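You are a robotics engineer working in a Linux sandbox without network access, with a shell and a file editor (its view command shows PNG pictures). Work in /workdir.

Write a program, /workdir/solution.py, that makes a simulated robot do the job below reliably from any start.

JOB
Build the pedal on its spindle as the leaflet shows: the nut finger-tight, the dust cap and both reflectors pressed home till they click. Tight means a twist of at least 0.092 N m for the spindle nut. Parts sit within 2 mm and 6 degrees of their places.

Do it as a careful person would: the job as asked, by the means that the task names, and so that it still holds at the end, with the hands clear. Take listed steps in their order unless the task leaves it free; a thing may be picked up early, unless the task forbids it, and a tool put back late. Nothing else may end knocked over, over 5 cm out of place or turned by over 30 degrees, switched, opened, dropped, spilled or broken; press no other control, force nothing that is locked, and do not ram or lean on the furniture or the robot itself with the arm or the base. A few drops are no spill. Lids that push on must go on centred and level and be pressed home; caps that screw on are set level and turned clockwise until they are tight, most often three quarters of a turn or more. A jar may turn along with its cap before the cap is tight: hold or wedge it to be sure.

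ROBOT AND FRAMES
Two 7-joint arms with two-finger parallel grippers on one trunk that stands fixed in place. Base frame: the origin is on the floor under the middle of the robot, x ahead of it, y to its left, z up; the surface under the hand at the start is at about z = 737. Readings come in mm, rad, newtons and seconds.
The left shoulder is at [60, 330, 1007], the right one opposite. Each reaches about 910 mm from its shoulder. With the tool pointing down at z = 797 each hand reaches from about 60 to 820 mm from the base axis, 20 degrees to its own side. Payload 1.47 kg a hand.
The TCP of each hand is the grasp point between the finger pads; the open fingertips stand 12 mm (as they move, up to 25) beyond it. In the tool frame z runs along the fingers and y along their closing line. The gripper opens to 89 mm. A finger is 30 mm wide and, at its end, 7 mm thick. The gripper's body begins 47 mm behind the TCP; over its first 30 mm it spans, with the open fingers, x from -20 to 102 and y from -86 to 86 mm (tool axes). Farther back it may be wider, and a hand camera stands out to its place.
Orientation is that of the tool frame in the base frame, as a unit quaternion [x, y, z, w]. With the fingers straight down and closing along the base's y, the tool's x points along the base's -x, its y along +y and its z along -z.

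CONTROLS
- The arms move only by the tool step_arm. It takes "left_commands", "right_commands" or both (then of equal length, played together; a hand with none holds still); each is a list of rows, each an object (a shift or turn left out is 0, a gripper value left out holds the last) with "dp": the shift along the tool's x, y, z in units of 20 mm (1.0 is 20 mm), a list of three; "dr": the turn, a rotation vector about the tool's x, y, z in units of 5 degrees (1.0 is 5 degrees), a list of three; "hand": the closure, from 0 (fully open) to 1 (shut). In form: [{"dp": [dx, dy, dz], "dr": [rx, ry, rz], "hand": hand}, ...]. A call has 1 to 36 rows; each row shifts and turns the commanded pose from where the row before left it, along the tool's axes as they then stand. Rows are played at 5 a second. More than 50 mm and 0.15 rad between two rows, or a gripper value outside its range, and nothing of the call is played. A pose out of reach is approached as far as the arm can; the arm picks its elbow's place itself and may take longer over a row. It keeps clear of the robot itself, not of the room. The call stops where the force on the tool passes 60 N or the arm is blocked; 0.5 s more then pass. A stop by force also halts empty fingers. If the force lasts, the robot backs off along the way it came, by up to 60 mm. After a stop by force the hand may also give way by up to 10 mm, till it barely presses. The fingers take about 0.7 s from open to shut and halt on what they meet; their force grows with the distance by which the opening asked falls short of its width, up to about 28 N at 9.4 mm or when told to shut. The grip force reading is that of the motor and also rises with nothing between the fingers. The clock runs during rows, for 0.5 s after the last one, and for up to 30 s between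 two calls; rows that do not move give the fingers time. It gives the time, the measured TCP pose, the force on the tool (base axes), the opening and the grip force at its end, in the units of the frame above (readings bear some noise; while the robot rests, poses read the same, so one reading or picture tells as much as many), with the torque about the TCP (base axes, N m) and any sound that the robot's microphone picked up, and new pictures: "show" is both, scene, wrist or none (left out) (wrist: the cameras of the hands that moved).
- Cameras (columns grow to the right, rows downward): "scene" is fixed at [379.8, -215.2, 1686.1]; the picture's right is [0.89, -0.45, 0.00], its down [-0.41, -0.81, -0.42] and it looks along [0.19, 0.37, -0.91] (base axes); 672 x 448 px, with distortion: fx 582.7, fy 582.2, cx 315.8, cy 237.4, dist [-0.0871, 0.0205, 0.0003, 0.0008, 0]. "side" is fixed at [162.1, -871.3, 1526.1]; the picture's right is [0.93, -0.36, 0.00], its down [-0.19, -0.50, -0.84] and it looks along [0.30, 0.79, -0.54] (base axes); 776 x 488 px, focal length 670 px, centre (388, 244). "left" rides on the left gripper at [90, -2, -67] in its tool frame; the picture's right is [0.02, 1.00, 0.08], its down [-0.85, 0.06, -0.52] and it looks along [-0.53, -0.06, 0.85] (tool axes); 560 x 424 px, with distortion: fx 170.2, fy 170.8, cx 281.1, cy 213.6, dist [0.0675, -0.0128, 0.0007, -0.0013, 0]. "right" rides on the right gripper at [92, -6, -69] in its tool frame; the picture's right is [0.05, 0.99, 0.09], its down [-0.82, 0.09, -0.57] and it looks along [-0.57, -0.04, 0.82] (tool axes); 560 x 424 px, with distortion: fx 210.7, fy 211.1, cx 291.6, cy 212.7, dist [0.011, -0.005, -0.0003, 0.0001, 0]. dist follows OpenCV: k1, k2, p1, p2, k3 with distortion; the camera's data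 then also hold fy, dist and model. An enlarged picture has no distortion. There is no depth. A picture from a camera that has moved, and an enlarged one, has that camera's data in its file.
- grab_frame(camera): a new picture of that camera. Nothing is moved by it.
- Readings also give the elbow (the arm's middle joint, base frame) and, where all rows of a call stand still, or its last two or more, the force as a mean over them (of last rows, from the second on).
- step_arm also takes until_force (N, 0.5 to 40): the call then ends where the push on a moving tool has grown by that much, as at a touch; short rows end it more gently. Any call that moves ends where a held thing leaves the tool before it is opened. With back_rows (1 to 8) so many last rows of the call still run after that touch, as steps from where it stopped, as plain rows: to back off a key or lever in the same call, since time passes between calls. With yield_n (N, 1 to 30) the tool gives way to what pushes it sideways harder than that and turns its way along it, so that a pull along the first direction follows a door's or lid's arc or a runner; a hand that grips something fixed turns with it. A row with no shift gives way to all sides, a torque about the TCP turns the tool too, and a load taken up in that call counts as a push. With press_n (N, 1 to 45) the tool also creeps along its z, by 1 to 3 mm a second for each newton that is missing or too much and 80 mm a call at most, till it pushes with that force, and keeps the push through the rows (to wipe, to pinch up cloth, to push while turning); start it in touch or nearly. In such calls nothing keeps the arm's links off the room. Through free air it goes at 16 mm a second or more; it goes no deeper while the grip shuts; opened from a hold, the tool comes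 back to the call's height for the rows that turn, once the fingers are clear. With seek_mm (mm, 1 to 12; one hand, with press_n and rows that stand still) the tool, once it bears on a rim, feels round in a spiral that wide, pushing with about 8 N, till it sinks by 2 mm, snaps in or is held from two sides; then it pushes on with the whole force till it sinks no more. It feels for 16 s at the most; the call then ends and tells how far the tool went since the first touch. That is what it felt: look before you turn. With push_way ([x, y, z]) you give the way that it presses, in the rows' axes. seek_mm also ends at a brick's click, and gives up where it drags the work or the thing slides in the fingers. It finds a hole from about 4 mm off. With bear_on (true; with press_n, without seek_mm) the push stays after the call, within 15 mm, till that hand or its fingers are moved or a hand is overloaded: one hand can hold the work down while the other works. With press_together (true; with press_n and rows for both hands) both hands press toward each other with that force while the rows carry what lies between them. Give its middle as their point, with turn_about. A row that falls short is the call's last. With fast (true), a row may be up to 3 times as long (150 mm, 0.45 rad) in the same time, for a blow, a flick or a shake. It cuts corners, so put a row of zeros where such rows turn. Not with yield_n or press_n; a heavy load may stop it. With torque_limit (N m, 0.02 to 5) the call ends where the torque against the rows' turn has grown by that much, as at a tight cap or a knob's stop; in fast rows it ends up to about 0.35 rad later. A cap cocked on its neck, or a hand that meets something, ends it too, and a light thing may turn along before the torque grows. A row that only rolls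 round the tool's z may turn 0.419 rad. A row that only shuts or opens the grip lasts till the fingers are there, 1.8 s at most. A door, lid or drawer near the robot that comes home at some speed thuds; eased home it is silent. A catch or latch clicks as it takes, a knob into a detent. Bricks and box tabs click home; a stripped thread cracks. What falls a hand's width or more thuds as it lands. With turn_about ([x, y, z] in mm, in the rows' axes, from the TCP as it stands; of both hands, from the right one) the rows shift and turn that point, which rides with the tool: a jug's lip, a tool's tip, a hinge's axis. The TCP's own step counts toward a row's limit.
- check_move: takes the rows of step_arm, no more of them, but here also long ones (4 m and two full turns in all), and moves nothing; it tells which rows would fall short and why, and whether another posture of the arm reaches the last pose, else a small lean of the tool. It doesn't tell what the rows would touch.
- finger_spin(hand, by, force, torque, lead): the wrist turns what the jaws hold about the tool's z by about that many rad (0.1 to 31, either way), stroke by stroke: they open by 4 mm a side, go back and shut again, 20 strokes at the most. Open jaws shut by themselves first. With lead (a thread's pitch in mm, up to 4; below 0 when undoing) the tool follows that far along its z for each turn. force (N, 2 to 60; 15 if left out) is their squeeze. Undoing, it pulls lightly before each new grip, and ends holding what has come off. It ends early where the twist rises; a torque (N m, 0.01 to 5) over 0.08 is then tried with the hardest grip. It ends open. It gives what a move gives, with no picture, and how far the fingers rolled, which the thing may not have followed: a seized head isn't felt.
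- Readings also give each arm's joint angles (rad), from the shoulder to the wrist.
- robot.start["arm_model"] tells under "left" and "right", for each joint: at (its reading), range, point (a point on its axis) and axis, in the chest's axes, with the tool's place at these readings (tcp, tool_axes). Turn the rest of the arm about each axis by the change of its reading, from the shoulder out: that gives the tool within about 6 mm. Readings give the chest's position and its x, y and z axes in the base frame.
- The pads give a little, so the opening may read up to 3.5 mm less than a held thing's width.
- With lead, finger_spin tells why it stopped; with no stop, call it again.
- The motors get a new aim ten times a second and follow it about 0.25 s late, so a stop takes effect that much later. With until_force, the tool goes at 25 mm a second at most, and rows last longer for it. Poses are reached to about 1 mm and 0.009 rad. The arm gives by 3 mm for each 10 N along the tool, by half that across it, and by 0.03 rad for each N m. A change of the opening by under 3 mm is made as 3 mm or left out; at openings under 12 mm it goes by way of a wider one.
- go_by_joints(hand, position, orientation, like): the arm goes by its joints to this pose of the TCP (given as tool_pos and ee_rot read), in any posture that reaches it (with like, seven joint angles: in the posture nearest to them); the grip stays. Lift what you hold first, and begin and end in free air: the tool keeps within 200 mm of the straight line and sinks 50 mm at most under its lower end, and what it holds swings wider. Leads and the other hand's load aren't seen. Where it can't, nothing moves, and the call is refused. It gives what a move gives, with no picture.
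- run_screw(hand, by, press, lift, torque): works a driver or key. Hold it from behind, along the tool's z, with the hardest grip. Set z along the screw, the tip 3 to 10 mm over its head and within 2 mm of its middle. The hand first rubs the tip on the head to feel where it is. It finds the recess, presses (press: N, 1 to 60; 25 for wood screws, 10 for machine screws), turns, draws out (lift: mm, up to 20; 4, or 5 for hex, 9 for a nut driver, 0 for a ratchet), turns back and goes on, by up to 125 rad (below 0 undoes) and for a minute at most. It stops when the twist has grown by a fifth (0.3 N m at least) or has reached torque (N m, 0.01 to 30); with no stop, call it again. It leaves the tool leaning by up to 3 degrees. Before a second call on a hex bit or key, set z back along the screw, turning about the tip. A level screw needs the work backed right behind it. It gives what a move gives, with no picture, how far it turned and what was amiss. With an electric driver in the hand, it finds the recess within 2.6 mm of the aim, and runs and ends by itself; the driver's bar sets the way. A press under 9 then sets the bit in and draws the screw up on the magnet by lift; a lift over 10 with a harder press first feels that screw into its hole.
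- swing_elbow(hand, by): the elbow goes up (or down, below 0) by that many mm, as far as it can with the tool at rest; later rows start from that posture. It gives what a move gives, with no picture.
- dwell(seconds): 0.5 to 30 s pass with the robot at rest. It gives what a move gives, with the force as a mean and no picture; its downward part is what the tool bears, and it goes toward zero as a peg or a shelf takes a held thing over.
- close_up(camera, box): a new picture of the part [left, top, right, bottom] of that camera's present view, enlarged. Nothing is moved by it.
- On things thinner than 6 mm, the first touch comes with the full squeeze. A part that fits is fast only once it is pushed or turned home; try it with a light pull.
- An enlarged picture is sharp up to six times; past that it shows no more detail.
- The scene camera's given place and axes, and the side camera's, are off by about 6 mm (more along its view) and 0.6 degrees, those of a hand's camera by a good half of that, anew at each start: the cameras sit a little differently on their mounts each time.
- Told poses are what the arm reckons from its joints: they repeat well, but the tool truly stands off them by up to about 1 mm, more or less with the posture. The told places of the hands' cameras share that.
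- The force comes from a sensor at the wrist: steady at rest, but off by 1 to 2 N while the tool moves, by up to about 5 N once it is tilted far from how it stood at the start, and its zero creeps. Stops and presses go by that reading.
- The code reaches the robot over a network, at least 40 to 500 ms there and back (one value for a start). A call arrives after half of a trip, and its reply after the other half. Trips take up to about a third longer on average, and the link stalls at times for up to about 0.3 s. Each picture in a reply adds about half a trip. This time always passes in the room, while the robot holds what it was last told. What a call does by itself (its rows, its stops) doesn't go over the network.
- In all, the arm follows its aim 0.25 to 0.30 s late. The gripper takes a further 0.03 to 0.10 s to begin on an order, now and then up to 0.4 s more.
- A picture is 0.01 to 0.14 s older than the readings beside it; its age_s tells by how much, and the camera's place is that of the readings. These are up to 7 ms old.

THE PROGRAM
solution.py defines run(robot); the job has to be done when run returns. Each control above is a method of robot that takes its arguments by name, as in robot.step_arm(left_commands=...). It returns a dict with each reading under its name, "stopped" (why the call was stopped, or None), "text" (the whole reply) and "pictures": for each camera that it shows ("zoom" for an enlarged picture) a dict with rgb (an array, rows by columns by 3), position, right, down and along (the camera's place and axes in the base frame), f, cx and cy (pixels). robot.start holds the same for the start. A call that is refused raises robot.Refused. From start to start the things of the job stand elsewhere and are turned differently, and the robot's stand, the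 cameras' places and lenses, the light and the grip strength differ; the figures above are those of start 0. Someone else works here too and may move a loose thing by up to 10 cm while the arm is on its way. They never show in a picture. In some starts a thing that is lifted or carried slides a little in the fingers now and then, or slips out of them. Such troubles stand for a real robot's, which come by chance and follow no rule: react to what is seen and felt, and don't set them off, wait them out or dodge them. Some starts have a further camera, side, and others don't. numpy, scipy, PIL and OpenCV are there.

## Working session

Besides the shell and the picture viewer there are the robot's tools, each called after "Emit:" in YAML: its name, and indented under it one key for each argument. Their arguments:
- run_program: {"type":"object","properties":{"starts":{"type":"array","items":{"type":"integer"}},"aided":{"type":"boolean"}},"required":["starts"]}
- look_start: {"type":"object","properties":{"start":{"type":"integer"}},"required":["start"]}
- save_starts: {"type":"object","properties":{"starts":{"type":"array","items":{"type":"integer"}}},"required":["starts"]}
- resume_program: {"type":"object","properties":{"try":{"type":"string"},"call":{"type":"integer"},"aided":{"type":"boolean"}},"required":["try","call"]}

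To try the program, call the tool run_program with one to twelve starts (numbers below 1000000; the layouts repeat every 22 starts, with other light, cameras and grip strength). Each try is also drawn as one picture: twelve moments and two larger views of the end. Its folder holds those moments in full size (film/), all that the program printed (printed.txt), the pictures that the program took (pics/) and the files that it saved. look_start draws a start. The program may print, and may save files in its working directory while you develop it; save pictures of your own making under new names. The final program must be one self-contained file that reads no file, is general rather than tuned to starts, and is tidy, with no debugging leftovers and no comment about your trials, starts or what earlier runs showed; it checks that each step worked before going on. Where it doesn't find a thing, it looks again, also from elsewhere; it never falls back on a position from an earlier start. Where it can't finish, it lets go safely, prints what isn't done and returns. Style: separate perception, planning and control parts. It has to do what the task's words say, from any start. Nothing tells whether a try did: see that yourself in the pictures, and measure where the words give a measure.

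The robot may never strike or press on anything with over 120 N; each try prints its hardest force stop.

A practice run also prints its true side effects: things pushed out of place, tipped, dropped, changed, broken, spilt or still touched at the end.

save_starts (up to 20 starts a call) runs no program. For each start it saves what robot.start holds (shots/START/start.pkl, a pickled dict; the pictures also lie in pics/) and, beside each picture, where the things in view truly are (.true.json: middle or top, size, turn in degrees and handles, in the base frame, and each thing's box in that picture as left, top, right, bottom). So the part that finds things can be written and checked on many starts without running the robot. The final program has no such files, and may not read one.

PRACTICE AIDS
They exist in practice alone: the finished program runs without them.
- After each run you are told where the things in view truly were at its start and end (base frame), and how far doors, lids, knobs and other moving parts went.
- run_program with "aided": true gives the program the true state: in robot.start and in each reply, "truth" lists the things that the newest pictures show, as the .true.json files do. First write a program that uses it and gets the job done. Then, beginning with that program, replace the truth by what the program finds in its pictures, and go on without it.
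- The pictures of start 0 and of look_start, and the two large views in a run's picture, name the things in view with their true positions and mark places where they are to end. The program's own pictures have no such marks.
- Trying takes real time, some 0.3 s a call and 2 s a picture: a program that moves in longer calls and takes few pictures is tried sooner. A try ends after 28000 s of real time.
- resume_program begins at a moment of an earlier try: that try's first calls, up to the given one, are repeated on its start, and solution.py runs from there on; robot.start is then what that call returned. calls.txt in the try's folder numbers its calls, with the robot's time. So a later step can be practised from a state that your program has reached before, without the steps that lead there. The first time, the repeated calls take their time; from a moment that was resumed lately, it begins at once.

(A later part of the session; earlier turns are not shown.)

```bash
cd /workdir && cat src/60_job.py
```

```text
# ---------------------------------------------------------------------------------------------
# The job: moving about and looking
# ---------------------------------------------------------------------------------------------

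TABLE = 737.0  # its rough height, till the cameras have measured it
OVERVIEWS = [(600, 60), (600, -120), (560, 260), (560, -260), (480, 0), (690, 150), (690, -150)]
NUT_TORQUE, NUT_LEAD = 0.13, 1.25  # N m, well over the 0.092 asked for; mm a turn


class Worker:
    """The two arms with their cameras. One works at a time while the other is parked."""

    def __init__(self, robot):
        self.arms = {side: Arm(robot, side) for side in ("left", "right")}
        self.cameras = {side: Camera(robot, side, arm.pose) for side, arm in self.arms.items()}
        self.arm = self.arms["right"]
        self.scene = self.planner = None
        self.lookouts = itertools.cycle(OVERVIEWS)
        self.part = self.grip = self.source = None  # what the working hand holds, how, and where it took it

    @property
    def load(self):
        return [apply(inverse(self.grip.frame), self.part.shape.points)] if self.part else []

    def check_hold(self):
        if self.part and self.arm.width < self.grip.width - min(3.5, self.grip.width / 2):
            part, self.part = self.part, None
            part.pose = None
            raise Setback(f"the {part.name} is not in the fingers")

    def travel(self, pose):
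        """Takes the working hand to a pose, over whatever is in the way."""
        arm = self.arm
        for _ in range(3):
            corners = [pose] if self.scene is None else route(
                Room(self.scene, self.part), arm.shoulder, arm.pose, pose, arm.width, self.load, arm.twist)
            poses = self.way_through(corners) + [pose] * 3
            for leg in np.array_split(poses, len(poses) // 9 + 1):
                if len(poses) > 7:
                    arm.raise_elbow()
                start = arm.pose
                going = arm.play(leg)
                self.check_hold()
                if not going:
                    arm.move(start, 25)
                    self.ease()
                    break
            if arm.reached(pose):
                return
        raise Setback(f"the {arm.side} hand did not get where it was sent")

    def ease(self):
        """Brings the working arm back into an easy posture if it has left it."""
        arm = self.arm
        if arm.wound:
            arm.move(shift(z=max(TABLE + 300 - arm.pose[2, 3], 0)) @ arm.pose, 25)
            arm.unwind(placed(parking(arm.shoulder), arm.shoulder * [1, 0.4, 1] + [440, 0, 75]))
        arm.raise_elbow()

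    def park(self):
        self.ease()
        self.travel(parking(self.arm.shoulder))
        self.arm.grip(13)

    def way_through(self, corners):
        arm, poses = self.arm, []
        for start, end in zip([arm.pose, *corners], corners):
            poses += sweep(arm.shoulder, start, end, 0.0 if poses else arm.twist)
        return poses[1:]

    def use(self, side):
        """Makes this the working hand."""
        if side != self.arm.side:
            self.park()
            self.arm = self.arms[side]
        self.ease()
        camera = self.cameras[side]
        for x, y in ((560, 280), (600, 120), (660, 300)):
            if camera.calibrated:
                break
            self.travel(overview(x, np.copysign(y, self.arm.shoulder[1]), TABLE))
            self.arm.grip(24)
            sightings = camera.sight_fingers(self.arm.width, (0, 1))
            self.arm.grip(89)
            camera.calibrate(sightings + [s for k in (0, 1) for s in camera.sight_fingers(self.arm.width, (k,))])

    def look(self, points):
        arm, camera = self.arm, self.cameras[self.arm.side]
        picture, arm.pose = camera.shoot(apply(inverse(arm.pose), points))
        blockers = fingers(arm.pose, arm.width) + [(shape, arm.pose) for shape in hand_shapes(round(arm.width))[:5]]
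        return View(picture, arm.pose @ camera.mount, blockers)

    def look_twice(self, tool, points):
        """Two views of the points from above this pose of the tool."""
        arm, views = self.arm, []
        pair = viewpoints(Room(self.scene, self.part), arm.shoulder, tool, arm.width, self.load)
        for pose in sorted(pair, key=lambda pose: length(place(pose) - place(arm.pose))):
            self.travel(pose)
            views.append(self.look(points))
            if self.part:
                views[-1].blockers.append((self.part.shape, arm.pose @ inverse(self.grip.frame)))
        return views

    def look_at_fixture(self, tool):
        scene = self.scene
        shown = [(scene.block_shape, scene.block)] + [(part.shape, part.pose) for part in scene.parts if part.mounted]
        views = self.look_twice(tool, around(np.vstack([apply(pose, shape.points) for shape, pose in shown]), 7))
        if not measure_fixture(views, scene):
            self.planner.avoid(self.arm.side, tool)
            self.find_board(600, scene.block[1, 3])
            raise Setback("the spindle did not show where it was")
        return views

    def hover(self, x, y):
        """Takes a camera high above this place."""
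        y = np.clip(y, -300, 300)
        beyond = y * np.sign(self.arm.shoulder[1]) < -130
        self.use(("left" if y > 0 else "right") if beyond and not self.part else self.arm.side)
        self.travel(overview(x, y, TABLE))
        if not self.part and self.arm.width < 85:
            self.arm.grip(89)

    def map_table(self, low, high, height, cell):
        corners = [(x, y, height) for x in (low[0], high[0]) for y in (low[1], high[1])]
        return Overhead(self.look(corners), low, high, height, cell)

    def survey(self):
        """Finds the spindle's block, and from two views of it the height of the table and the kit's size."""
        self.use("left")
        for x, y in OVERVIEWS:
            self.hover(x, y)
            overhead = self.map_table((x - 220, y - 400), (x + 300, y + 300), TABLE + 38, 3)
            for point in block_spots(overhead):
                first = sight_block(self.look(around([point, point + 50 * UP], 95)), point - 26 * UP)
                if first is None:
                    continue
                self.travel(overview(x, y - np.copysign(220, y or -self.arm.shoulder[1]), TABLE))
                second = sight_block(self.look(around([point, point + 50 * UP], 95)), place(first[1]))
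                if second is not None:
                    block, scale = size_block([first, second])
                    self.scene = Scene(board_side(overhead.view, block, scale), scale)
                    self.planner = Planner(self.scene, {side: arm.shoulder for side, arm in self.arms.items()})
                    return
        raise Setback("the spindle was not found")

    def find_board(self, x, y):
        """Looks from above this place whether the board has moved."""
        self.hover(x, y)
        track_board(self.look(around(apply(self.scene.board, self.scene.board_shape.points), 50)), self.scene)

    def search(self, wanted):
        """Looks for all parts whose places are not known, from one place after another till the wanted one is found."""
        scene, middle = self.scene, self.scene.board[1, 3]
        lost = {part: (FOUND, None) for part in scene.parts if part.pose is None}
        for x, y in itertools.islice(self.lookouts, len(OVERVIEWS)):
            self.find_board(x, middle + y)
            if scene.leaflet is None:
                behind = apply(scene.board, [(230, -220, 0), (230, 220, 0)])
                scene.leaflet = find_leaflet(self.look(around(behind, 90)), scene)
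            overheads = [self.map_table((near, right), (near + 320, right + 430), scene.table + 15, 0.8)
                         for near in (320, 610) for right in (middle - 410, middle - 20)]
            for part in sorted(lost, key=lambda part: -part.shape.radius):
                lost[part] = best_of([lost[part], *self.follow_up(part, leads(overheads, scene, part))])
                if lost[part][0] > SURE:
                    _, part.pose = lost.pop(part)
            if not any(part is wanted or part.tall for part in lost):
                return
        for part, (_, pose) in lost.items():
            part.pose = pose
        if wanted.pose is None:
            raise Setback(f"the {wanted.name} was not found")

    def follow_up(self, part, points):
        """Yields how well, and in what pose, the part shows at each of these points, till that is plain."""
        for point in points:
            score, pose = recognise(self.look(around(point, 1.3 * part.shape.radius + 10)), self.scene, part, point)
            yield score, pose
            if score > PLAIN:
                return


# ---------------------------------------------------------------------------------------------
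# The job: building the pedal
# ---------------------------------------------------------------------------------------------

class Builder(Worker):
    def adopt(self, plan):
        if plan is None:
            raise Setback("no hand can get at it")
        self.use(plan.side)
        return plan

    def settle_on_grip(self, part):
        """The grip by which to take a loose part, after measuring the part from where the hand will come."""
        sighted = None
        for _ in range(8):
            plan = self.planner.transfer(part, self.arm.side)
            if plan is None:
                break
            self.use(plan.side)
            arm, tool = self.arm, part.pose @ plan.grip.frame
            if sighted and sighted[0] is arm and length(rotation_vector(inverse(sighted[1]) @ tool)) < 35:
                return plan.grip
            corners = [shift(z=110) @ tool, tool, shift(z=110) @ tool, shift(z=20) @ plan.end, plan.end]
            if not arm.can_play(self.way_through(corners)):
                self.planner.avoid(arm.side, plan.end if arm.can_play(self.way_through(corners[:3])) else tool)
                continue
            arm.grip(plan.grip.opening)
            if not measure_loose(self.look_twice(tool, around(part.middle, part.shape.radius + 16)), self.scene, part):
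                self.planner.avoid(arm.side, tool)
                break
            sighted = arm, tool
        part.pose = None
        raise Setback("it could not be taken from where it was last seen")

    def pick(self, part):
        """Grips a loose part and lifts it off its place."""
        grip = self.settle_on_grip(part)
        arm, tool = self.arm, part.pose @ grip.frame
        arm.grip(grip.opening)
        self.travel(tool @ shift(z=-STANDOFF))
        self.planner.avoid(arm.side, tool)
        arm.approach(tool)
        zero = arm.force
        arm.grip(0)
        if abs(arm.width - grip.width + 0.5) > 2.5 or not arm.work_free(place(part.pose), zero):
            arm.move(tool)
            self.let_go(grip)
            raise Setback("it did not come away in the fingers")
        self.part, self.grip, self.source = part, grip, tool
        self.check_hold()

    def let_go(self, grip):
        self.arm.grip(grip.opening)
        if self.part:
            self.part.pose, self.part = self.arm.pose @ inverse(grip.frame), None
        self.arm.retreat(self.arm.pose @ shift(z=-STANDOFF))

    def look_at_held(self):
        """Measures how the part sits in the fingers."""
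        part, expected = self.part, inverse(self.grip.frame)
        view = self.look(around(apply(self.arm.pose @ expected, part.shape.points), 14))
        held = measure_held(view, self.arm.pose, part, expected)
        if held is not None:
            self.grip = replace(self.grip, frame=inverse(held))
            if tilt(self.grip.frame @ expected) > 7:
                raise Setback("it has turned in the fingers")

    def put_down(self, tool):
        """Lowers the held part till it touches, at about this pose of the tool, and lets go."""
        part = self.part
        self.travel(shift(z=20) @ tool)
        self.arm.press(30, 2, 1.8)
        self.check_hold()
        self.let_go(self.grip)
        part.pose = part.squared(part.pose, 12)

    def set_aside(self, plan):
        """Puts the held part down where it can be gripped anew."""
        rest = plan.end @ inverse(self.grip.frame)
        self.travel(shift(z=30) @ plan.end)
        self.look_at_held()
        self.put_down(rest @ self.grip.frame)

    def above_seat(self, plan, height):
        """The tool's pose that holds the part this high above where it meets its seat."""
        return aim(self.scene, self.part, inverse(self.grip.frame), plan.end, self.part.seat.mouth + height)

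    def touch_down(self, plan, offset, force):
        """Lowers the held part a little way onto its seat. Returns how high above its home it then is."""
        top = self.part.seat.mouth + 2.5
        self.arm.move(shift(*offset) @ self.above_seat(plan, 2.5))
        return top - self.arm.press(min(9, top + 1 - plan.height), force, 1.8)

    def slide_on(self, plan, offset, inward):
        """Feels the held part onto its seat, from this far off the middle. Returns whether it has caught."""
        arm, seat = self.arm, self.part.seat
        rim = seat.mouth
        if seat.shallow:  # a touch off centre tells just how high the rim is
            rim = self.touch_down(plan, 3 * arm.pose[:3, 1], 2)
            arm.move(shift(z=4) @ arm.pose)
        height = self.touch_down(plan, offset, 5) + seat.mouth - rim
        if seat.threaded:
            return height < seat.caught and self.start_thread()
        for _ in range(3):
            if self.part.keyed and height > seat.mouth - 5:  # the slot's lips are lower than its back
                arm.move(shift(*1.1 * inward) @ arm.pose)
                height -= arm.press(6, 4, 1.8)
        if plan.height < height < max(seat.mouth - 1.5, seat.caught):
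            height -= arm.press(height - plan.height + 1, 8, 4)
        return height < seat.caught

    def insert(self, part, plan):
        """Sets the held part onto its seat, by sight and then by feel, and lets go."""
        scene, arm = self.scene, self.arm
        self.look_at_fixture(self.above_seat(plan, 0))
        self.look_at_held()
        inward = -np.sign(part.seat.home[0, 3]) * scene.home(part)[:3, 0]
        unsure = np.cross(UP, inward if part.keyed else arm.pose[:3, 1])
        for aside, outward in ((0, 0), (0, 1.4), (0.8, 1.4), (-0.8, 1.4)):
            self.travel(self.above_seat(plan, 7))
            self.look_at_held()
            caught = self.slide_on(plan, aside * unsure - outward * inward, inward)
            self.check_hold()
            if caught:
                self.let_go(self.grip)
                part.mounted, part.locked = True, part.seat.clicks and arm.clicked
                return
            arm.move(self.above_seat(plan, 7))
        self.planner.avoid(arm.side, plan.end)
        raise Setback("it did not go on")

    def start_thread(self):
        """Turns the held nut on the spindle's tip till a light pull no longer lifts it. Returns whether it holds."""
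        arm, axis = self.arm, place(self.scene.block)
        for _ in range(3):
            arm.play([shift(z=-2.5) @ about(axis, turn(z=-angle)) @ arm.pose for angle in range(0, 31, 5)])
            arm.move(arm.measured)
            if arm.is_held_down():
                return True
        return False

    def push(self, part, plan):
        """Presses a mounted part down with the ends of the fingers."""
        arm, seat = self.arm, part.seat
        proud = apply(part.pose, part.shape.points)[:, 2].max() - apply(self.scene.home(part), part.shape.high)[2]
        tool = shift(z=proud) @ plan.end
        clear = shift(z=max(seat.mouth - proud, 10)) @ tool
        arm.grip(seat.opening)
        self.travel(clear)
        self.planner.avoid(arm.side, plan.end)
        arm.approach(tool)
        left = proud - arm.press(proud + 9, seat.force, 3.5, seat.clicks)
        if seat.clicks:
            if not arm.clicked:
                arm.press_hardest()
        elif left > -1 and tilt(tool) < 160:
            arm.rock(tool, proud + 9, seat.force)
        elif left > 0:
            arm.press(left + 9, seat.force, 3, sway=about(place(self.scene.block), turn(z=12)))
        if arm.width > seat.opening + 4:  # the fingers have slipped round the part
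            arm.grip(arm.width + 10)
        part.locked |= arm.clicked
        arm.retreat(shift(z=clear[2, 3] - arm.pose[2, 3]) @ arm.pose)

    def tighten(self, nut, plan):
        """Runs the nut down its thread till the twist is reached."""
        arm = self.arm
        tool = shift(z=max(height_above_home(self.scene, nut), 0)) @ plan.end
        arm.grip(plan.grip.opening)
        self.travel(shift(z=15) @ tool)
        arm.approach(tool)
        for _ in range(5):
            nut.locked = arm.spin(31, NUT_TORQUE, NUT_LEAD)
            if nut.locked or arm.width < plan.grip.width or arm.pose[2, 3] < plan.end[2, 3] - 1:
                break
        arm.grip(plan.grip.opening)
        arm.retreat(shift(z=20) @ arm.pose)

    def drive_home(self, part):
        """Pushes or screws a mounted part down till it is seen at home, and has clicked or is tight."""
        scene, threaded = self.scene, part.seat.threaded
        choose, act = (self.planner.tighten, self.tighten) if threaded else (self.planner.push, self.push)
        self.planner.failures.clear()
        seen_by, unseen = None, 0
        for _ in range(10):
            plan = self.adopt(choose(part, self.arm.side))
            if seen_by is self.arm:  # the two arms' frames differ, so each goes by its own camera
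                act(part, plan)
            self.arm.grip(70)
            views = self.look_at_fixture(plan.end)
            if part is scene.body or measure_mounted(views, scene, part):
                seen_by, unseen = self.arm, 0
                if abs(height_above_home(scene, part)) < 1.3 and (part.locked or not (threaded or part.seat.clicks)):
                    part.seated = True
                    return
                continue
            seen_by, unseen = None, unseen + 1
            self.planner.avoid(self.arm.side, plan.end)
            if unseen == 3:
                part.pose, part.mounted = None, False
                raise Setback("it did not stay on")
        raise Setback("it did not go home")

    def square_body(self):
        """Turns the body on the spindle till its wings lie along the board, as in the leaflet."""
        scene, body = self.scene, self.scene.body
        for _ in range(4):
            if abs(body_skew(scene)) < 2.5:
                return
            plan = self.adopt(self.planner.swivel(body, self.arm.side, -body_skew(scene)))
            frame = inverse(body.pose) @ plan.end
            self.arm.grip(plan.grip.opening)
            self.look_at_fixture(plan.end)
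            self.travel(body.pose @ frame @ shift(z=-40))
            self.arm.approach(body.pose @ frame)
            self.arm.grip(plan.grip.width - 4)
            self.arm.move(about(place(body.pose), turn(z=-body_skew(scene))) @ self.arm.pose, 5)
            self.let_go(plan.grip)
            self.look_at_fixture(plan.end)
        raise Setback("the body did not stay square to the board")

    def fit(self, part):
        """One step of the leaflet, taken up again wherever it went wrong."""
        self.planner.failures.clear()
        for _ in range(10):
            try:
                if part.pose is None:
                    self.search(part)
                if not part.mounted:
                    if not self.part:
                        self.pick(part)
                    plan = self.planner.transfer(part, self.arm.side, replace(self.grip, cost=0))
                    if plan is None:
                        self.put_down(self.source)
                        continue
                    if plan.height is None:
                        self.set_aside(plan)
                        continue
                    self.insert(part, plan)
                if not part.seated:
                    self.drive_home(part)
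                if self.scene.body.mounted:
                    self.square_body()
                return
            except Setback as setback:
                print(f"{part.name}: {setback}")
        raise Setback(f"the {part.name} could not be fitted")

    def withdraw(self):
        """Puts back what is still held, and takes the hand clear."""
        for _ in range(3):
            try:
                if self.part:
                    self.put_down(self.source)
                return self.park()
            except Setback as setback:
                print(f"withdrawing: {setback}")

    def build(self):
        undone = [part.name for part in kit(1.0)]
        try:
            self.survey()
            for part in self.scene.parts:
                self.fit(part)
                print(f"{undone.pop(0)}: fitted")
        except Setback as setback:
            print(f"Stopped, as {setback}. Not done: {', '.join(undone)}.")
        self.withdraw()


def run(robot):
    Builder(robot).build()
```

```bash
cd /workdir && cat src/40_planning.py
```

```text
# ---------------------------------------------------------------------------------------------
# Planning: reach, clearance and routes
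# ---------------------------------------------------------------------------------------------

DOWN = turn(y=180)
EYE = np.array([90.0, 0.0, -67.0])  # about where a hand's camera sits in the tool frame
STANDOFF = 30.0  # how far the open hand backs off along its fingers
LANE = -170, 390  # how far to its own side a wrist may be, between the parked arm and a wall
# Room kept (sideways, underneath) round the fingers, the hand, and the middle line of the arm.
TIGHT = (1.4, 0.6), (8, 5), (62, 58)
ROOMY = (6, 0.6), (20, 18), (85, 80)
TRAVEL = (14, 14), (20, 18), (85, 80)


def carried(tools, points):
    """These points of the tool frame for each of many tool poses."""
    tools = np.float32(tools)
    return np.float32(points) @ tools[:, :3, :3].transpose(0, 2, 1) + tools[:, None, :3, 3]


def posture(shoulder, tools):
    """Where the forearm ends for these tool poses, and how far the last joint is off its middle."""
    x, y, z, tcp = np.moveaxis(tools[..., :3, :], -1, 0)
    behind = tcp - 247 * z
    inward = unit((shoulder - behind) * [1, 1, 0])
    inward = inward - (z - UP) * (dot(z, inward) / np.maximum(1 - z[..., 2], 1e-6))[..., None]
    return behind + 76 * inward, np.degrees(np.arctan2(-dot(inward, y), -dot(inward, x)))


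def effort(shoulder, tools, rise):
    """How awkward these tool poses are, if the hand is also to rise from them; infinite where out of reach."""
    wrist, twist = posture(shoulder, tools)
    stretch = np.maximum(length(wrist - shoulder), length(wrist + rise * UP - shoulder))
    under, roll, drop = np.degrees(np.arcsin(np.clip(-np.moveaxis(tools[..., 2, :3], -1, 0), -1, 1)))
    cost = (((90 - drop) / 35) ** 2 + (np.maximum(under, 0) / 25) ** 2 + (roll / 6) ** 2 + (twist / 100) ** 2
            + (np.maximum(stretch - 610, 0) / 25) ** 2 + (np.maximum(400 - stretch, 0) / 60) ** 2)
    if shoulder[1] > 0:  # a hand that leans while it reaches across swings its elbow toward the wall
        cost += ((90 - drop) / 30) ** 2 * np.clip((130 - tools[..., 1, 3]) / 80, 0, 3)
    possible = (stretch < 644) & (drop > 24) & (abs(twist) < 150) & (abs(roll) < 14)
    outward = np.sign(shoulder[1]) * np.array([wrist[..., 1], (tools @ [0, 0, -160, 1])[..., 1]])
    return np.where(possible & (outward.min(0) > LANE[0]) & (outward.max(0) < LANE[1]), cost, np.inf)


class Room:
    """The scene as maps of heights. A hand that is above them all can also rise straight up."""

    def __init__(self, scene, without=None):
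        self.table = scene.table
        self.points = np.vstack([apply(pose, shape.cloud) for shape, pose in scene.things(without and without.shape)])
        self.corner, self.reliefs = self.points[:, :2].min(0) - 120, {}

    def heights(self, points, margin):
        """The height of the tallest thing within the margin of each point."""
        cell = max(1.0, margin / 6)
        if margin not in self.reliefs:
            cells = ((self.points[:, :2] - self.corner) / cell).astype(int)
            relief = np.full(cells.max(0) + int(120 / cell), self.table, np.float32)
            np.maximum.at(relief, tuple(cells.T), np.float32(self.points[:, 2]))
            ticks = np.arange(-6, 7) * cell
            self.reliefs[margin] = cv2.dilate(relief, np.uint8(np.hypot(ticks, ticks[:, None]) < margin + 0.1))
        relief = self.reliefs[margin]
        cells = ((points[..., :2] - np.float32(self.corner)) / np.float32(cell)).astype(np.int32)
        return relief[cells[..., 0].clip(0, len(relief) - 1), cells[..., 1].clip(0, relief.shape[1] - 1)]

    def lift(self, shoulder, tools, opening, margins, load=()):
        """How far each tool pose must rise for the arm, the hand and the points of its load to be clear."""
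        jaws, hand = hand_points(round(opening))
        wrist = posture(shoulder, tools)[0]
        forearm = wrist[:, None] + unit(shoulder - wrist)[:, None] * np.arange(0, 201, 40)[:, None]
        arm = np.hstack([carried(tools, np.outer([-150, -180, -215, -247], UP)), forearm])
        groups = carried(tools, np.vstack([jaws, *load])), carried(tools, hand), arm
        return np.max([(self.heights(points, side) - points[..., 2]).max(1) + under
                       for points, (side, under) in zip(groups, margins)], axis=0)

    def crowding(self, shoulder, tools, opening):
        """The cost of working this close to other things; infinite where the hand would touch them."""
        costs, free = np.full(len(tools), np.inf), np.arange(len(tools))
        for back in (0, STANDOFF):
            free = free[self.lift(shoulder, tools[free] @ shift(z=-back), opening, TIGHT) <= 0]
        sight = carried(tools[free], np.linspace(UP * 20, EYE, 20)[4:])
        costs[free] = (0.12 * self.lift(shoulder, tools[free], opening, ROOMY).clip(0, 20)
                       + (self.heights(sight, 6) > sight[..., 2] + 15).mean(1))
        return costs


def sweep(shoulder, start, end, twist=0.0, step=30.0):
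    """Poses on the straight line from start to end, turning the way round that the last joint allows.

    Twist is about how far that joint is off its middle at the start.
    """
    ends = []
    for pose, hint in ((start, twist), (end, 0.0)):
        lean = turn_onto(-UP, pose[:3, 2])
        natural = heading(apply(pose, -247 * UP) - shoulder) + hint
        facing = natural + wrapped(heading(pose[:3, 0] @ lean[:3, :3]) - natural)
        ends.append(np.array([*place(pose), *rotation_vector(lean), facing]))
    change = ends[1] - ends[0]
    count = int(max(length(change[:3]), 3.8 * (length(change[3:6]) + abs(change[6]))) / step) + 1
    return [nudge(values) @ turn(z=values[6] + 180) @ DOWN for values in np.linspace(*ends, count + 1)]


def route(room, shoulder, start, end, opening, load, twist):
    """The corners of a way to the end: straight if that is clear, else up, across and down."""
    tools = np.array(sweep(shoulder, start, end, twist, 8))
    lift = room.lift(shoulder, tools, opening, TRAVEL, load)
    if length((place(end) - place(start))[:2]) > 110:  # far enough to meet something that has been moved
        lowest = carried(tools, np.vstack([*hand_points(round(opening)), *load]))[..., 2].min(1)
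        lift = np.maximum(lift, room.table + 110 - lowest)
    if lift.max() <= 0:
        return [end]
    height = (tools[:, 2, 3] + lift).max() + 2
    return [shift(z=max(height - pose[2, 3], 3)) @ pose for pose in (start, end) if pose[2, 3] < height] + [end]


def viewpoints(room, shoulder, tool, opening, load):
    """Two poses above this one and side by side, from which its camera sees what the fingers are to meet."""
    sideways = unit(tool[:3, 1] * [1, 1, 0])
    options = []
    for back, middle, half in itertools.product((30, 0, 60), (0, -30, 30, -60, 60), (40, 28)):
        offsets = back * np.cross(sideways, UP) + np.outer(middle + np.linspace(-half, half, 9), sideways)
        tools = np.array([shift(*offset) @ tool for offset in offsets])
        rise = max(30, room.lift(shoulder, tools, opening, TRAVEL, load).max() + 1)
        pair = shift(z=rise) @ tools[[0, -1]]
        stretch = length(posture(shoulder, pair)[0] - shoulder).max()
        options.append((half - rise - abs(back - 30) - 1.5 * abs(middle) - 20 * max(stretch - 640, 0), pair))
    return best_of(options)[1]


def overview(x, y, table):
    """The pose from which a hand's camera looks down on the table round this place."""
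    return shift(x, y, table + 420) @ turn(z=180) @ DOWN @ turn(y=25) @ shift(*-EYE)


def parking(shoulder):
    side = np.sign(shoulder[1])
    return shift(*shoulder + [430, 35 * side, 110]) @ turn(z=180) @ DOWN @ turn(y=10)


# ---------------------------------------------------------------------------------------------
# Planning: grips, pushes and detours
# ---------------------------------------------------------------------------------------------

LEANS = sorted({sign * lean for sign in (-1, 1) for lean in (0, 5, 10, *np.arange(15, 60, 7.5), *range(60, 151, 15))})


@dataclass(eq=False)
class Grip:
    frame: np.ndarray  # the tool's pose in the part's frame
    width: float
    opening: float
    cost: float


@dataclass(eq=False)
class Plan:
    cost: float
    side: str
    grip: Grip
    end: np.ndarray  # the tool's pose where it lets go, or where it touches
    height: float = None  # of the part above its home there; None if it is only put down for a new grip


def finger_frame(height, spin, lean, across, back, width):
    """The tool's pose that puts the point at this height on a part's axis so far across and back on the fingers."""
    return shift(z=height) @ turn(z=spin) @ DOWN @ turn(y=lean) @ shift(-across, 0, back - fingertip(width))


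@functools.cache
def grips_round(shape, *holds):
    """All the ways in which the open hand fits round the shape, each with a cost for a poor hold."""
    grips = []
    for hold in holds:
        opening, middle = max(hold.width + 2 * hold.gap, 13), np.mean(hold.heights)
        along, aside = np.meshgrid(np.linspace(*hold.heights, 15) - middle, np.linspace(-1, 1, 5) * hold.flat)
        for spin, lean, across, back in itertools.product(hold.headings, LEANS, (0, -7, 7, -13, 13),
                                                          (1.2, 2.7, 4.5, 7.5, 12)):
            on_pad = complex(back, across) + (along + 1j * aside).ravel() * np.exp(1j * np.radians(lean))
            beyond = np.column_stack([abs(on_pad.imag) - 12.06, 3.84 - on_pad.real])
            inset = 2.5 - length(np.maximum(beyond, 0)) - np.minimum(beyond.max(1), 0)  # from the pad's rim
            if (inset > 0).mean() < (0.2 if hold.flat else 0.35):
                continue
            frame = finger_frame(middle, spin, lean, across, back, hold.width)
            frame = frame if hold.frame is None else hold.frame @ frame
            local = apply(inverse(frame), shape.points[::5])
            if not (shape.contains(apply(frame, hand_points(round(opening + 1))[0])).any()
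                    or any(((local > b.low - 4) & (local < b.high + 4)).all(1).any() for b in hand_shapes(round(opening)))):
                grips.append(Grip(frame, hold.width, opening, hold.cost + 3 * np.exp(-inset.clip(0) / 4).mean()))
    return grips


def grips_on(part):
    return grips_round(part.shape, *part.holds)


def pushes_on(part):
    """The ways of setting the fingers' ends or corners just above the part's top."""
    grips = []
    for lean in np.radians([lean for lean in LEANS if abs(lean) < 55]):
        frame = finger_frame(part.shape.high[2] + 3, 0, np.degrees(lean), -12 * np.sign(lean) - 4 * np.sin(lean),
                             4 - 4 * np.cos(lean), part.seat.opening)
        skid = 1.3 * frame[0, 2]  # leaning fingers slide forward under load
        grips.append(Grip(shift(x=-skid) @ frame, 0, part.seat.opening + 5, 0.5 * bool(lean)))
    return grips


def aim(scene, part, held, tool, height):
    """The tool's pose, close to this one, that holds the part upright at this height above its home."""
    home = scene.home(part) @ shift(z=height)
    held = max((held @ s for s in part.symmetries), key=lambda h: np.trace((inverse(home) @ tool @ h)[:3, :3]))
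    if not part.keyed:
        home = placed(turn_onto((tool @ held)[:3, 2], UP) @ tool @ held, place(home))
    return home @ inverse(held)


class Planner:
    def __init__(self, scene, shoulders):
        self.scene, self.shoulders, self.failures = scene, shoulders, []

    def avoid(self, side, tool):
        """Makes later plans prefer other poses to this one."""
        self.failures.append((side, tool))

    def rate(self, room, side, grips, poses, rise):
        """For each grip: its lowest cost on a part in any of these poses, and which pose that is."""
        if not grips:
            return np.zeros(0), np.zeros(0, int)
        shoulder, openings = self.shoulders[side], np.array([grip.opening for grip in grips])
        tools = np.array(poses) @ np.array([grip.frame for grip in grips])[:, None]
        costs = effort(shoulder, tools, rise)
        for failed in (tool for hand, tool in self.failures if hand == side):
            alike = dot(tools[..., :3, :3], failed[:3, :3]).sum(-1) > 2.8
            costs += 2.0 * (alike & (length(tools[..., :3, 3] - place(failed)) < 40))
        for opening in set(openings):
            chosen = np.isfinite(costs) & (openings == opening)[:, None]
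            costs[chosen] += np.concatenate([room.crowding(shoulder, batch, opening)
                                             for batch in np.array_split(tools[chosen], chosen.sum() // 500 + 1)])
        return costs.min(1), costs.argmin(1)

    def pickings(self, room, side, part, grips, pose):
        """The grips by which this hand can take the part from a pose, with the cost of that added."""
        costs, which = self.rate(room, side, grips, [pose @ s for s in part.symmetries], 110)
        return [replace(grip, frame=part.symmetries[k] @ grip.frame, cost=grip.cost + cost)
                for grip, cost, k in zip(grips, costs, which) if np.isfinite(cost)]

    def mountings(self, room, side, part, grips):
        """The plans that take the part, held by one of these grips, onto its seat."""
        plans = []
        for rank, height in enumerate(part.seat.release):
            poses = [self.scene.home(part) @ shift(z=height) @ s for s in (part.symmetries if part.keyed else spins(15))]
            costs, which = self.rate(room, side, grips, poses, part.seat.mouth - height + 20)
            plans += [Plan(grip.cost + cost + 5 * rank, side, grip, poses[k] @ grip.frame, height)
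                      for grip, cost, k in zip(grips, costs, which) if np.isfinite(cost)]
        return plans

    def free_spots(self, room, part):
        """A few places on the bare table, well apart from everything and from each other."""
        spots = np.array([(x, y, room.table) for x in range(420, 701, 20) for y in range(-340, 341, 20)])
        spots = spots[room.heights(spots, min(part.shape.radius + 45, 100)) < room.table + 1]
        chosen = []
        for spot in sorted(spots, key=lambda spot: length(spot[:2] - [500, 0])):
            if all(length(spot - other) > 150 for other in chosen):
                chosen.append(spot)
        return chosen[:4]

    def detours(self, room, part, starts):
        """The plans that put the part down where a new grip gets further with it."""
        endings = {side: [replace(plan.grip, cost=plan.cost) for plan in self.mountings(room, side, part, grips_on(part))]
                   for side in self.shoulders}
        rests = [rest @ flip for rest in part.rests[::3] for flip in part.flips if tilt(rest @ flip) < 100]
        plans = []
        for spot, rest in itertools.product(self.free_spots(room, part), rests):
            pose = part.resting(rest, spot)
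            onward = min([grip.cost for side in endings
                          for grip in self.pickings(room, side, part, endings[side], pose)] + [30])
            for side, grips in starts.items():
                poses = [pose @ s for s in part.symmetries]
                costs, which = self.rate(room, side, grips, poses, 110)
                plans += [Plan(grip.cost + cost + onward + 4, side, grip, poses[k] @ grip.frame)
                          for grip, cost, k in zip(grips, costs, which) if np.isfinite(cost)]
        return plans

    def transfer(self, part, side, held=None):
        """The best way to get the part to its seat or nearer to it, or None. Side is the hand now in use."""
        room = Room(self.scene, part)
        starts = {side: [held]} if held else {
            hand: self.pickings(room, hand, part, grips_on(part), part.pose) for hand in self.shoulders}
        plans = [plan for hand, grips in starts.items() for plan in self.mountings(room, hand, part, grips)]
        if all(plan.cost > 14 for plan in plans):
            plans += self.detours(room, part, starts)
        return cheapest(plans, side, 0.5)

    def touch(self, part, side, grips, poses):
        """The best way to bring a hand to a mounted part by one of these grips, or None."""
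        room, plans = Room(self.scene, part), []
        for hand in self.shoulders:
            costs, which = self.rate(room, hand, grips, poses, part.seat.mouth + 10)
            plans += [Plan(grip.cost + cost, hand, grip, poses[k] @ grip.frame)
                      for grip, cost, k in zip(grips, costs, which) if np.isfinite(cost)]
        return cheapest(plans, side, 2.5)

    def push(self, part, side):
        turns = [turn(z=a + b) for a in (0, 180) for b in (0, -20, 20, -40, 40)] if part.keyed else spins(15)
        return self.touch(part, side, pushes_on(part), [self.scene.home(part) @ spin for spin in turns])

    def tighten(self, nut, side):
        width = nut.holds[0].width
        grip = Grip(finger_frame(2.0, 0, 0, 0, 0, width), width, width + 9, 0)
        pose = placed(upright(nut.pose, np.zeros(3)), place(self.scene.home(nut)))
        return self.touch(nut, side, [grip], [pose @ s for s in nut.symmetries])

    def swivel(self, body, side, angle):
        """How to take the mounted body by its collar, so as to turn it by this angle."""
        width = body.holds[0].width
        grip = Grip(finger_frame(body.holds[0].heights[0], 0, 0, 0, 5, width), width, width + 10, 0)
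        plan = self.touch(body, side, [grip], [body.pose @ turn(z=angle / 2) @ s for s in body.symmetries])
        return plan and replace(plan, end=about(place(body.pose), turn(z=-angle / 2)) @ plan.end)


def cheapest(plans, side, change):
    """The best plan, or None. Change is the cost of using the other hand."""
    return min(plans, key=lambda plan: plan.cost + change * (plan.side != side), default=None)
```

```bash
cd /workdir && cat src/35_perception.py
```

```text
def crossing(views, points):
    """Where the lines of sight from the views through these points meet."""
    ways = [unit(point - view.eye) for view, point in zip(views, points)]
    across = [np.eye(3) - np.outer(way, way) for way in ways]
    return np.linalg.solve(sum(across), sum(a @ view.eye for a, view in zip(across, views)))


def measure(views, shape, guesses, radius, spread, blockers=()):
    """Finds the shape in each of two views and fits it to both: (the poorer agreement, pose)."""
    found = [match(view, shape, guesses, radius, spread, blockers, level=False) for view in views]
    best = best_of(found)[1]
    crossed = shift(*crossing(views, [apply(pose, shape.middle) for _, pose in found]) - apply(best, shape.middle)) @ best
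    poses = [refine(views, shape, pose, spread, reach, blockers)
             for pose, reach in ((best, 1.5), (crossed, 1.5), (crossed, shape.radius / 13))]
    return best_of((min(agreement(view, shape, pose, blockers) for view in views), pose) for pose in poses)


# ---------------------------------------------------------------------------------------------
# Perception: cameras, and finding things on the table
# ---------------------------------------------------------------------------------------------

SEEN = 0.3  # the agreement from which a shape counts as seen where it is expected
FOUND = 0.45  # the same for a search of the whole table
SURE = 0.6  # from here on no other lookout needs trying
PLAIN = 0.7  # from here on no other pose needs trying
LOOSE = [4, 4, 4, 4, 4, 4]  # the spread of a fit to a loose part
PAINTS = {"blue": (-1, 0, 1), "orange": (1, 0, -1), "red": (1, -1.6, 0.6), "green": (-1, 1.6, -0.6),
          "black": (-0.3, -0.4, -0.3)}  # weights of the logarithms of red, green and blue


def picture_pose(picture):
    pose = shift(*picture["position"])
    pose[:3, :3] = Rotation.from_matrix(np.transpose([picture[k] for k in ("right", "down", "along")])).as_matrix()
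    return pose


class Camera:
    """A hand's camera. Its mount is its pose in the tool frame."""

    def __init__(self, robot, side, tool):
        self.robot, self.side = robot, side
        self.lens = robot.grab_frame(camera=side)["pictures"][side]
        self.told = self.mount = inverse(tool) @ picture_pose(self.lens)
        self.calibrated = False

    def shoot(self, points):
        """An enlarged picture of these points of the tool frame, and the tool's pose according to it."""
        lens, local = self.lens, apply(inverse(self.mount), points)
        flat = np.clip(local[:, :2] / np.maximum(local[:, 2:], 1.0), -1.7, 1.7)
        square = np.minimum(dot(flat, flat), 3.0)[:, None]
        k1, k2 = lens.get("dist", (0, 0))[:2]
        pixels = flat * (1 + k1 * square + k2 * square ** 2) * lens["f"] + [lens["cx"], lens["cy"]]
        size = np.array(lens["rgb"].shape[1::-1])
        low, high = np.clip([pixels.min(0), pixels.max(0)], 0, size)
        extent = size * max(1 / 6, *(high - low) / size)
        corner = np.clip((low + high - extent) / 2, 0, size - extent)
        frame = [int(round(value)) for value in (*corner, *corner + extent)]
        picture = self.robot.close_up(camera=self.side, box=frame)["pictures"]["zoom"]
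        return picture, picture_pose(picture) @ inverse(self.told)

    def sight_fingers(self, width, which):
        """Sightings of some of the two fingers, for calibrating."""
        poses = [fingers(np.eye(4), width)[k][1] for k in which]
        picture, _ = self.shoot(np.vstack([around(apply(pose, finger_shape().points), 9) for pose in poses]))
        return [(View(picture, self.told), pose) for pose in poses]

    def calibrate(self, sightings):
        score, error = camera_error(sightings)
        if score > SEEN:
            self.mount, self.calibrated = error @ self.told, True


def around(points, margin):
    """Points that enclose these with a margin."""
    return (np.reshape(points, (-1, 1, 3)) + margin * np.vstack([np.eye(3), -np.eye(3)])).reshape(-1, 3)


def paint_map(view, paint):
    return np.log(view.rgb + 8) @ np.float32(PAINTS[paint])


def painted(view, part, pose, blockers=()):
    """Whether the red or green band that tells the three rings apart is as it should be for this part."""
    if part.paint not in ("red", "green", "black"):
        return True
    points = apply(pose, part.shape.cloud)
    points = points[unblocked(view, points, blockers)]
    if len(points) < 8:
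        return False
    redness = paint_map(view, "red")
    green, red = np.percentile(sample(redness, view.project(points)[None]), [8, 92]) - np.median(redness)
    return part.paint == ("black" if max(red, -green) < 0.3 else "red" if red > -green else "green")


class Overhead:
    """A view redrawn as a map of a level plane, with the parts hidden by known things marked."""

    def __init__(self, view, low, high, height, cell):
        xs, ys = np.meshgrid(*[np.arange(a, b, cell) for a, b in zip(low, high)])
        self.view, self.cell, self.points = view, cell, np.dstack([xs, ys, np.full(xs.shape, height)])
        self.pixels = view.project(self.points)
        blur = max(0.3, 0.4 * cell / np.median(view.grain(self.points)))
        self.tones = np.log(sample(cv2.GaussianBlur(view.rgb, (0, 0), blur), self.pixels) + 8)

    def blurred(self, image, size):
        return cv2.GaussianBlur(image, (0, 0), size / self.cell)

    def open_to_view(self, things):
        hidden = np.zeros(self.view.size[::-1], np.uint8)
        for shape, pose in [*things, *self.view.blockers]:
            pixels = np.clip(self.view.project(around(apply(pose, shape.points), 2.5)), -1e4, 1e4)
            cv2.fillConvexPoly(hidden, cv2.convexHull(pixels.astype(np.int32)), 255)
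        return (sample(hidden, self.pixels) == 0) & self.view.shows(self.points)

    def contrast(self):
        """The tones against those of the ground round about."""
        ground = cv2.medianBlur(np.uint8(70 * (self.tones - 2)), 2 * int(45 / self.cell) + 1)
        return self.tones - (np.float32(ground) / 70 + 2)

    def peaks(self, scores, count, apart):
        """The highest (score, point), keeping a distance from each other."""
        scores, found = scores.copy(), []
        while len(found) < count and scores.max() > 0:
            row, col = np.unravel_index(scores.argmax(), scores.shape)
            found.append((float(scores[row, col]), self.points[row, col]))
            cv2.circle(scores, (int(col), int(row)), int(apart / self.cell), 0, -1)
        return found

    def spots(self, part, things):
        """Places that look like the part in colour and size."""
        likeness = self.contrast @ np.float32(PAINTS[part.paint])
        size = 2.5 if part.paint == "orange" else min(part.shape.radius / 2.2, 10)
        scores = self.blurred(likeness * self.open_to_view(things), size)
        window = np.ones((2 * int(2.5 * size / self.cell) + 1,) * 2, np.uint8)
        scores = np.minimum(scores, cv2.morphologyEx(scores, cv2.MORPH_TOPHAT, window))
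        return self.peaks(scores, 6, max(12, 0.6 * part.shape.radius))

    def busy_spots(self, part, things):
        """Places with edges in all directions, as on bare steel, which has no colour of its own."""
        fine = self.blurred(self.tones, 0.7)
        slope = cv2.Scharr(fine, -1, 1, 0) + 1j * cv2.Scharr(fine, -1, 0, 1)
        field = (slope ** 2).sum(-1) * self.open_to_view(things)
        total, real, imaginary = [self.blurred(np.float32(values), 0.5 * part.shape.radius)
                                  for values in (abs(field), field.real, field.imag)]
        return self.peaks(np.sqrt(np.maximum(total - np.hypot(real, imaginary), 0)), 6, 14)


def block_spots(overhead):
    """Places where something blue-grey is ringed by wood."""
    blueness = overhead.blurred(overhead.tones @ np.float32(PAINTS["blue"]), 6)

    def ring(radius):
        return np.array([ndimage.shift(blueness, radius / overhead.cell * spin[:2, 0], order=0, mode="nearest")
                         for spin in spins(22.5)])
    scores = np.percentile(ring(32), 25, axis=0) - np.percentile(ring(80), 75, axis=0)
    return [point for _, point in overhead.peaks(np.float32(scores * overhead.open_to_view([])), 3, 60)]


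def sight_block(view, point):
    """The view and a pose, of any size, in which the block shows near this point; None if it does not."""
    guesses = [shift(*point) @ spin @ grown(size) for spin in spins(5, 90) for size in (0.88, 0.92, 0.96, 1.0, 1.05)]
    score, pose = match(view, block_shape(), guesses, 35, [5, 5, 10, 0.3, 0.3, 5])
    return (view, pose) if score > FOUND else None


def size_block(sightings):
    """The block's pose and scale from two sightings."""
    (views, poses), shape = zip(*sightings), block_shape()
    middles = [apply(pose, 27 * UP) for pose in poses]
    ratio = length(crossing(views, middles) - views[0].eye) / length(middles[0] - views[0].eye)
    pose = refine(views, shape, about(views[0].eye, grown(ratio)) @ poses[0], [4, 4, 4, 0.6, 0.6, 2, 0.03], 2.5)
    return upright(pose, np.zeros(3)), float(length(pose[:3, 0]))


def track_board(view, scene):
    """Brings the places of the board and of the block up to date from one view, as far as they show in it."""
    def tracked(shape, pose):
        guesses = [pose @ turn(z=angle) for angle in range(-42, 43, 3)]
        score, found = match(view, shape, guesses, 110, [5, 5, 0.001, 0.001, 0.001, 5])
        return upright(found, np.zeros(3)) if score > SEEN else pose

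    scene.move_board(tracked(scene.board_shape, scene.board))
    scene.move_block(tracked(scene.block_shape, scene.block))


def board_side(view, block, scale):
    """The square block's pose, turned so that the board and its fittings lie as in the view."""
    shapes = [board_shape(), *fitting_shapes()[3:]]
    return best_of((sum(Trace(view, shape, block @ spin @ grown(scale)).best_shift(1, 4)[0] for shape in shapes),
                    block @ spin) for spin in spins(90))[1]


def find_leaflet(view, scene):
    """The pose of the sheet, from the step to white at its foot behind the board; None if there is none."""
    brightness = cv2.GaussianBlur(-paint_map(view, "black"), (0, 0), 1)
    depths, sides = np.arange(150, 380, 2.0), np.arange(-400, 401, 10.0)
    grid = np.dstack([*np.meshgrid(depths, sides), np.zeros((len(sides), len(depths)))])
    found = []
    for angle in np.arange(-30, 31):
        frame = placed(scene.board, [*scene.board[:2, 3], scene.table]) @ turn(z=angle)
        points = apply(frame, grid)
        seen = view.shows(points) & ~scene.over_board(points - 10 * frame[:3, 0])
        step = ndimage.correlate1d(sample(brightness, view.project(points)), np.repeat([-1, 0, 1], [5, 1, 5]) / 5, 1)
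        scores = ndimage.uniform_filter1d(np.where(seen, np.tanh(2 * step), 0.15), 41, 0, mode="constant")
        row, col = np.unravel_index(scores.argmax(), scores.shape)
        found.append((scores[row, col], frame @ shift(*grid[row, col])))
    score, pose = best_of(found)
    return pose if score > 0.25 else None


def resting_guesses(view, scene, part, point, rotations):
    """The part lying in each of these ways, so that its middle shows where this point does."""
    poses, pixel = [], view.project(point)
    for rotation in rotations:
        middle = point
        for _ in range(2):
            pose = part.resting(rotation, scene.ground(middle))
            middle = view.cast(pixel, apply(pose, part.shape.middle))
        poses.append(part.resting(rotation, scene.ground(middle)))
    return poses


def leads(overheads, scene, part):
    """The places where the part is most likely to lie, by colour, by texture and by outline."""
    things = scene.things(*scene.fittings[:len(PEGS)] if part.round else ())[1:]
    cues = [Overhead.spots] * (part.paint in PAINTS) + [Overhead.busy_spots] * (part.paint in ("steel", "red", "green"))
    ranked = []
    for cue in cues:
        found = sorted(((strength, overhead.view, point) for overhead in overheads
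                        for strength, point in cue(overhead, part, things)), key=lambda entry: -entry[0])
        for strength, view, point in found[:10 if len(part.rests) < 30 else 4]:
            grain = view.grain(point)
            shrink = max(1, round(part.shape.radius / 32 / grain))
            outline = max(Trace(view, part.shape, guess).best_shift(shrink, 0.6 * part.shape.radius / grain)[0]
                          for guess in resting_guesses(view, scene, part, point, part.rests))
            ranked.append((outline * np.sqrt(strength / found[0][0]), point))
    points = []
    for _, point in sorted(ranked, key=lambda entry: -entry[0]):
        if all(length(point - other) > 10 for other in points):
            points.append(point)
    return points[:4]


def likeliest(view, shape, fits):
    """The best of these (agreement, pose). Of two that agree alike, the one that accounts for more edges wins."""
    return max(fits, key=lambda entry: entry[0] * Trace(view, shape, entry[1]).weights.sum() ** 0.3)


def recognise(view, scene, part, point):
    """How well the part shows near this point, lying on any face or propped up: (agreement, pose)."""
    blockers, shape = scene.standing(part.shape), part.shape

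    def best(rotations):
        guesses = resting_guesses(view, scene, part, point, rotations)
        _, pose = match(view, shape, guesses, 6 + 0.6 * shape.radius, LOOSE, blockers)
        return likeliest(view, shape, [match(view, shape, swivelled(part, pose @ flip, 5), 4, LOOSE, blockers)
                                       for flip in part.flips])

    score, pose = best(part.rests)
    if part is not scene.body and score < PLAIN:
        propped = best([spin @ turn(x=lean) @ turn(z=90)
                        for spin in spins(12 if part.keyed else 30) for lean in (20, 40, 60, 78)])
        score, pose = best_of([(score, pose), propped]) if propped[0] > PLAIN - 0.1 else (score, pose)
    rested, = resting_guesses(view, scene, part, apply(pose, shape.middle), [placed(part.squared(pose, 12), 0)])
    return score * painted(view, part, pose, blockers), rested


def swivelled(part, pose, angle):
    """The pose, and the same turned to each side by this angle."""
    return [about(apply(pose, part.shape.middle), turn(z=k * angle)) @ pose for k in (0, -1, 1)]


# ---------------------------------------------------------------------------------------------
# Perception: measuring from close by
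# ---------------------------------------------------------------------------------------------

def gauge(views, scene, pose):
    """Brings the kit's size up to date from two views of the body, its largest part. Returns the body's pose."""
    body, blockers = scene.body, scene.standing(scene.body.shape)
    growth = length(refine(views, body.shape, pose, LOOSE + [0.02], 1.2, blockers)[:3, 0])
    scene.gauged.append(scene.scale * growth)
    if abs(np.median(scene.gauged) - scene.scale) > 0.002:
        scene.resize(float(np.median(scene.gauged)))
    return refine(views, body.shape, pose, LOOSE, 1.2, blockers)


def measure_loose(views, scene, part):
    """Brings a loose part's pose up to date. Returns whether it is still where it was seen."""
    blockers, middle = scene.standing(part.shape), part.middle
    score, pose = likeliest(views[0], part.shape, [
        measure(views, part.shape, swivelled(part, part.pose @ flip, 10), 14, LOOSE, blockers) for flip in part.flips])
    if score < SEEN or not any(painted(view, part, pose, blockers) for view in views):
        return False
    pose = part.squared(gauge(views, scene, pose) if part is scene.body and score > FOUND else pose, 8)
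    offset = apply(pose, part.shape.middle) - middle
    if length(offset) < 8:
        scene.reframe(shift(*offset[:2]))
    rise = apply(pose, part.shape.points)[:, 2].min() - scene.ground(middle + offset)[2]
    if abs(rise) < 5:
        scene.reframe(shift(z=rise))
    part.pose = pose
    return True


def measure_upright(views, scene, shape, pose, period):
    """Measures a thing that may have slid or turned about its upright axis: (agreement, pose)."""
    found = (-1.0, pose)
    for angles in ((0, -5, 5), np.arange(0, period, 6)):
        guesses = [(found[1] if found[0] > FOUND else pose) @ turn(z=angle) for angle in angles]
        found = best_of([found, measure(views, shape, guesses, 14, [4, 4, 4, 0.1, 0.1, 3], scene.standing(shape))])
        if found[0] > SURE + 0.05:
            break
    turned = heading(found[1][:3, 0]) - heading(pose[:3, 0])
    return found[0], found[1] @ turn(z=wrapped(turned, period) - turned)


def measure_fixture(views, scene):
    """Brings the poses of the block and of the body on it up to date. Returns whether they were seen."""
    body = scene.body
    score, pose = measure_upright(views, scene, scene.block_shape, scene.block, 90)
    block = upright(pose, UP * SPINDLE_TIP * scene.scale) if score > FOUND else scene.block
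    if not body.mounted:
        scene.move_block(block)
        return score > FOUND
    score, pose = measure_upright(views, scene, body.shape, body.pose, 180)
    if score < FOUND:
        return False
    pose = upright(gauge(views, scene, pose) if score > SURE else pose, UP * 0.9 * body.shape.high[2])
    if body.seated:  # it hides much of the block, and tells the spindle's place better
        block = placed(block, place(pose) - place(body.seat.home))
    scene.move_block(block)
    scene.move_body(pose)
    if body.seated and not scene.top_bearing.seated:  # till then it may lean
        score, block = measure(views, thread_shape().scaled(scene.scale), [block], 3, [1, 1, 0.1, 0.01, 0.01, 0.01],
                               scene.standing(scene.block_shape))
        if score > FOUND:
            scene.block = placed(scene.block, [*block[:2, 3], scene.block[2, 3]])
    return True


def measure_mounted(views, scene, part):
    """Brings up to date the pose of a part that was let go on its seat. Returns whether it is still there."""
    home, blockers = scene.home(part), scene.standing(part.shape)
    heights = np.arange(0, max(apply(inverse(home), place(part.pose))[2], 0) + 4, 4)
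    turns = spins(15, 60) if part.seat.threaded else [np.eye(4)]
    guesses = [home @ shift(z=height) @ spin for height in heights for spin in turns]
    score, pose = measure(views, part.shape, guesses, 3, [0.5, 0.5, 3, 3, 3, 6], blockers)
    offset = apply(inverse(home), place(pose))
    if score < SEEN or length(offset[:2]) > 4 or offset[2] < -3:
        return False
    part.pose = pose
    return any(painted(view, part, pose, blockers) for view in views)


def height_above_home(scene, part):
    return part.middle[2] - apply(scene.home(part), part.shape.middle)[2]


def body_skew(scene):
    """How far the mounted body's wings are turned from the board's long side."""
    return wrapped(heading(scene.body.pose[:3, 0]) - heading(scene.block[:3, 1]), 180)


def measure_held(view, tool, part, expected):
    """The held part's pose in the tool frame, or None. It may have slid, swung or rolled between the pads."""
    pivot, sideways = UP * (fingertip(10) - 6), turn(z=heading(tool[:3, 1]) - 90)
    spread = [0.7, 0.5, 2, 0.5, 2, 0.5 if part.keyed else 4]
    swung = [about(pivot, turn(y=angle)) @ expected for angle in range(-48, 49, 8)]
    rolled = [expected @ turn(z=angle) for angle in range(-24, 25, 8)]
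    score, pose = match(view, part.shape, [tool @ expected], 2.5, spread, axes=sideways, level=False)
    if score < SURE:
        moved = match(view, part.shape, tool @ np.array(swung + rolled), 12, spread, axes=sideways, level=False)
        score, pose = moved if moved[0] > score + 0.1 else (score, pose)
    return inverse(tool) @ pose if score > SEEN else None
```

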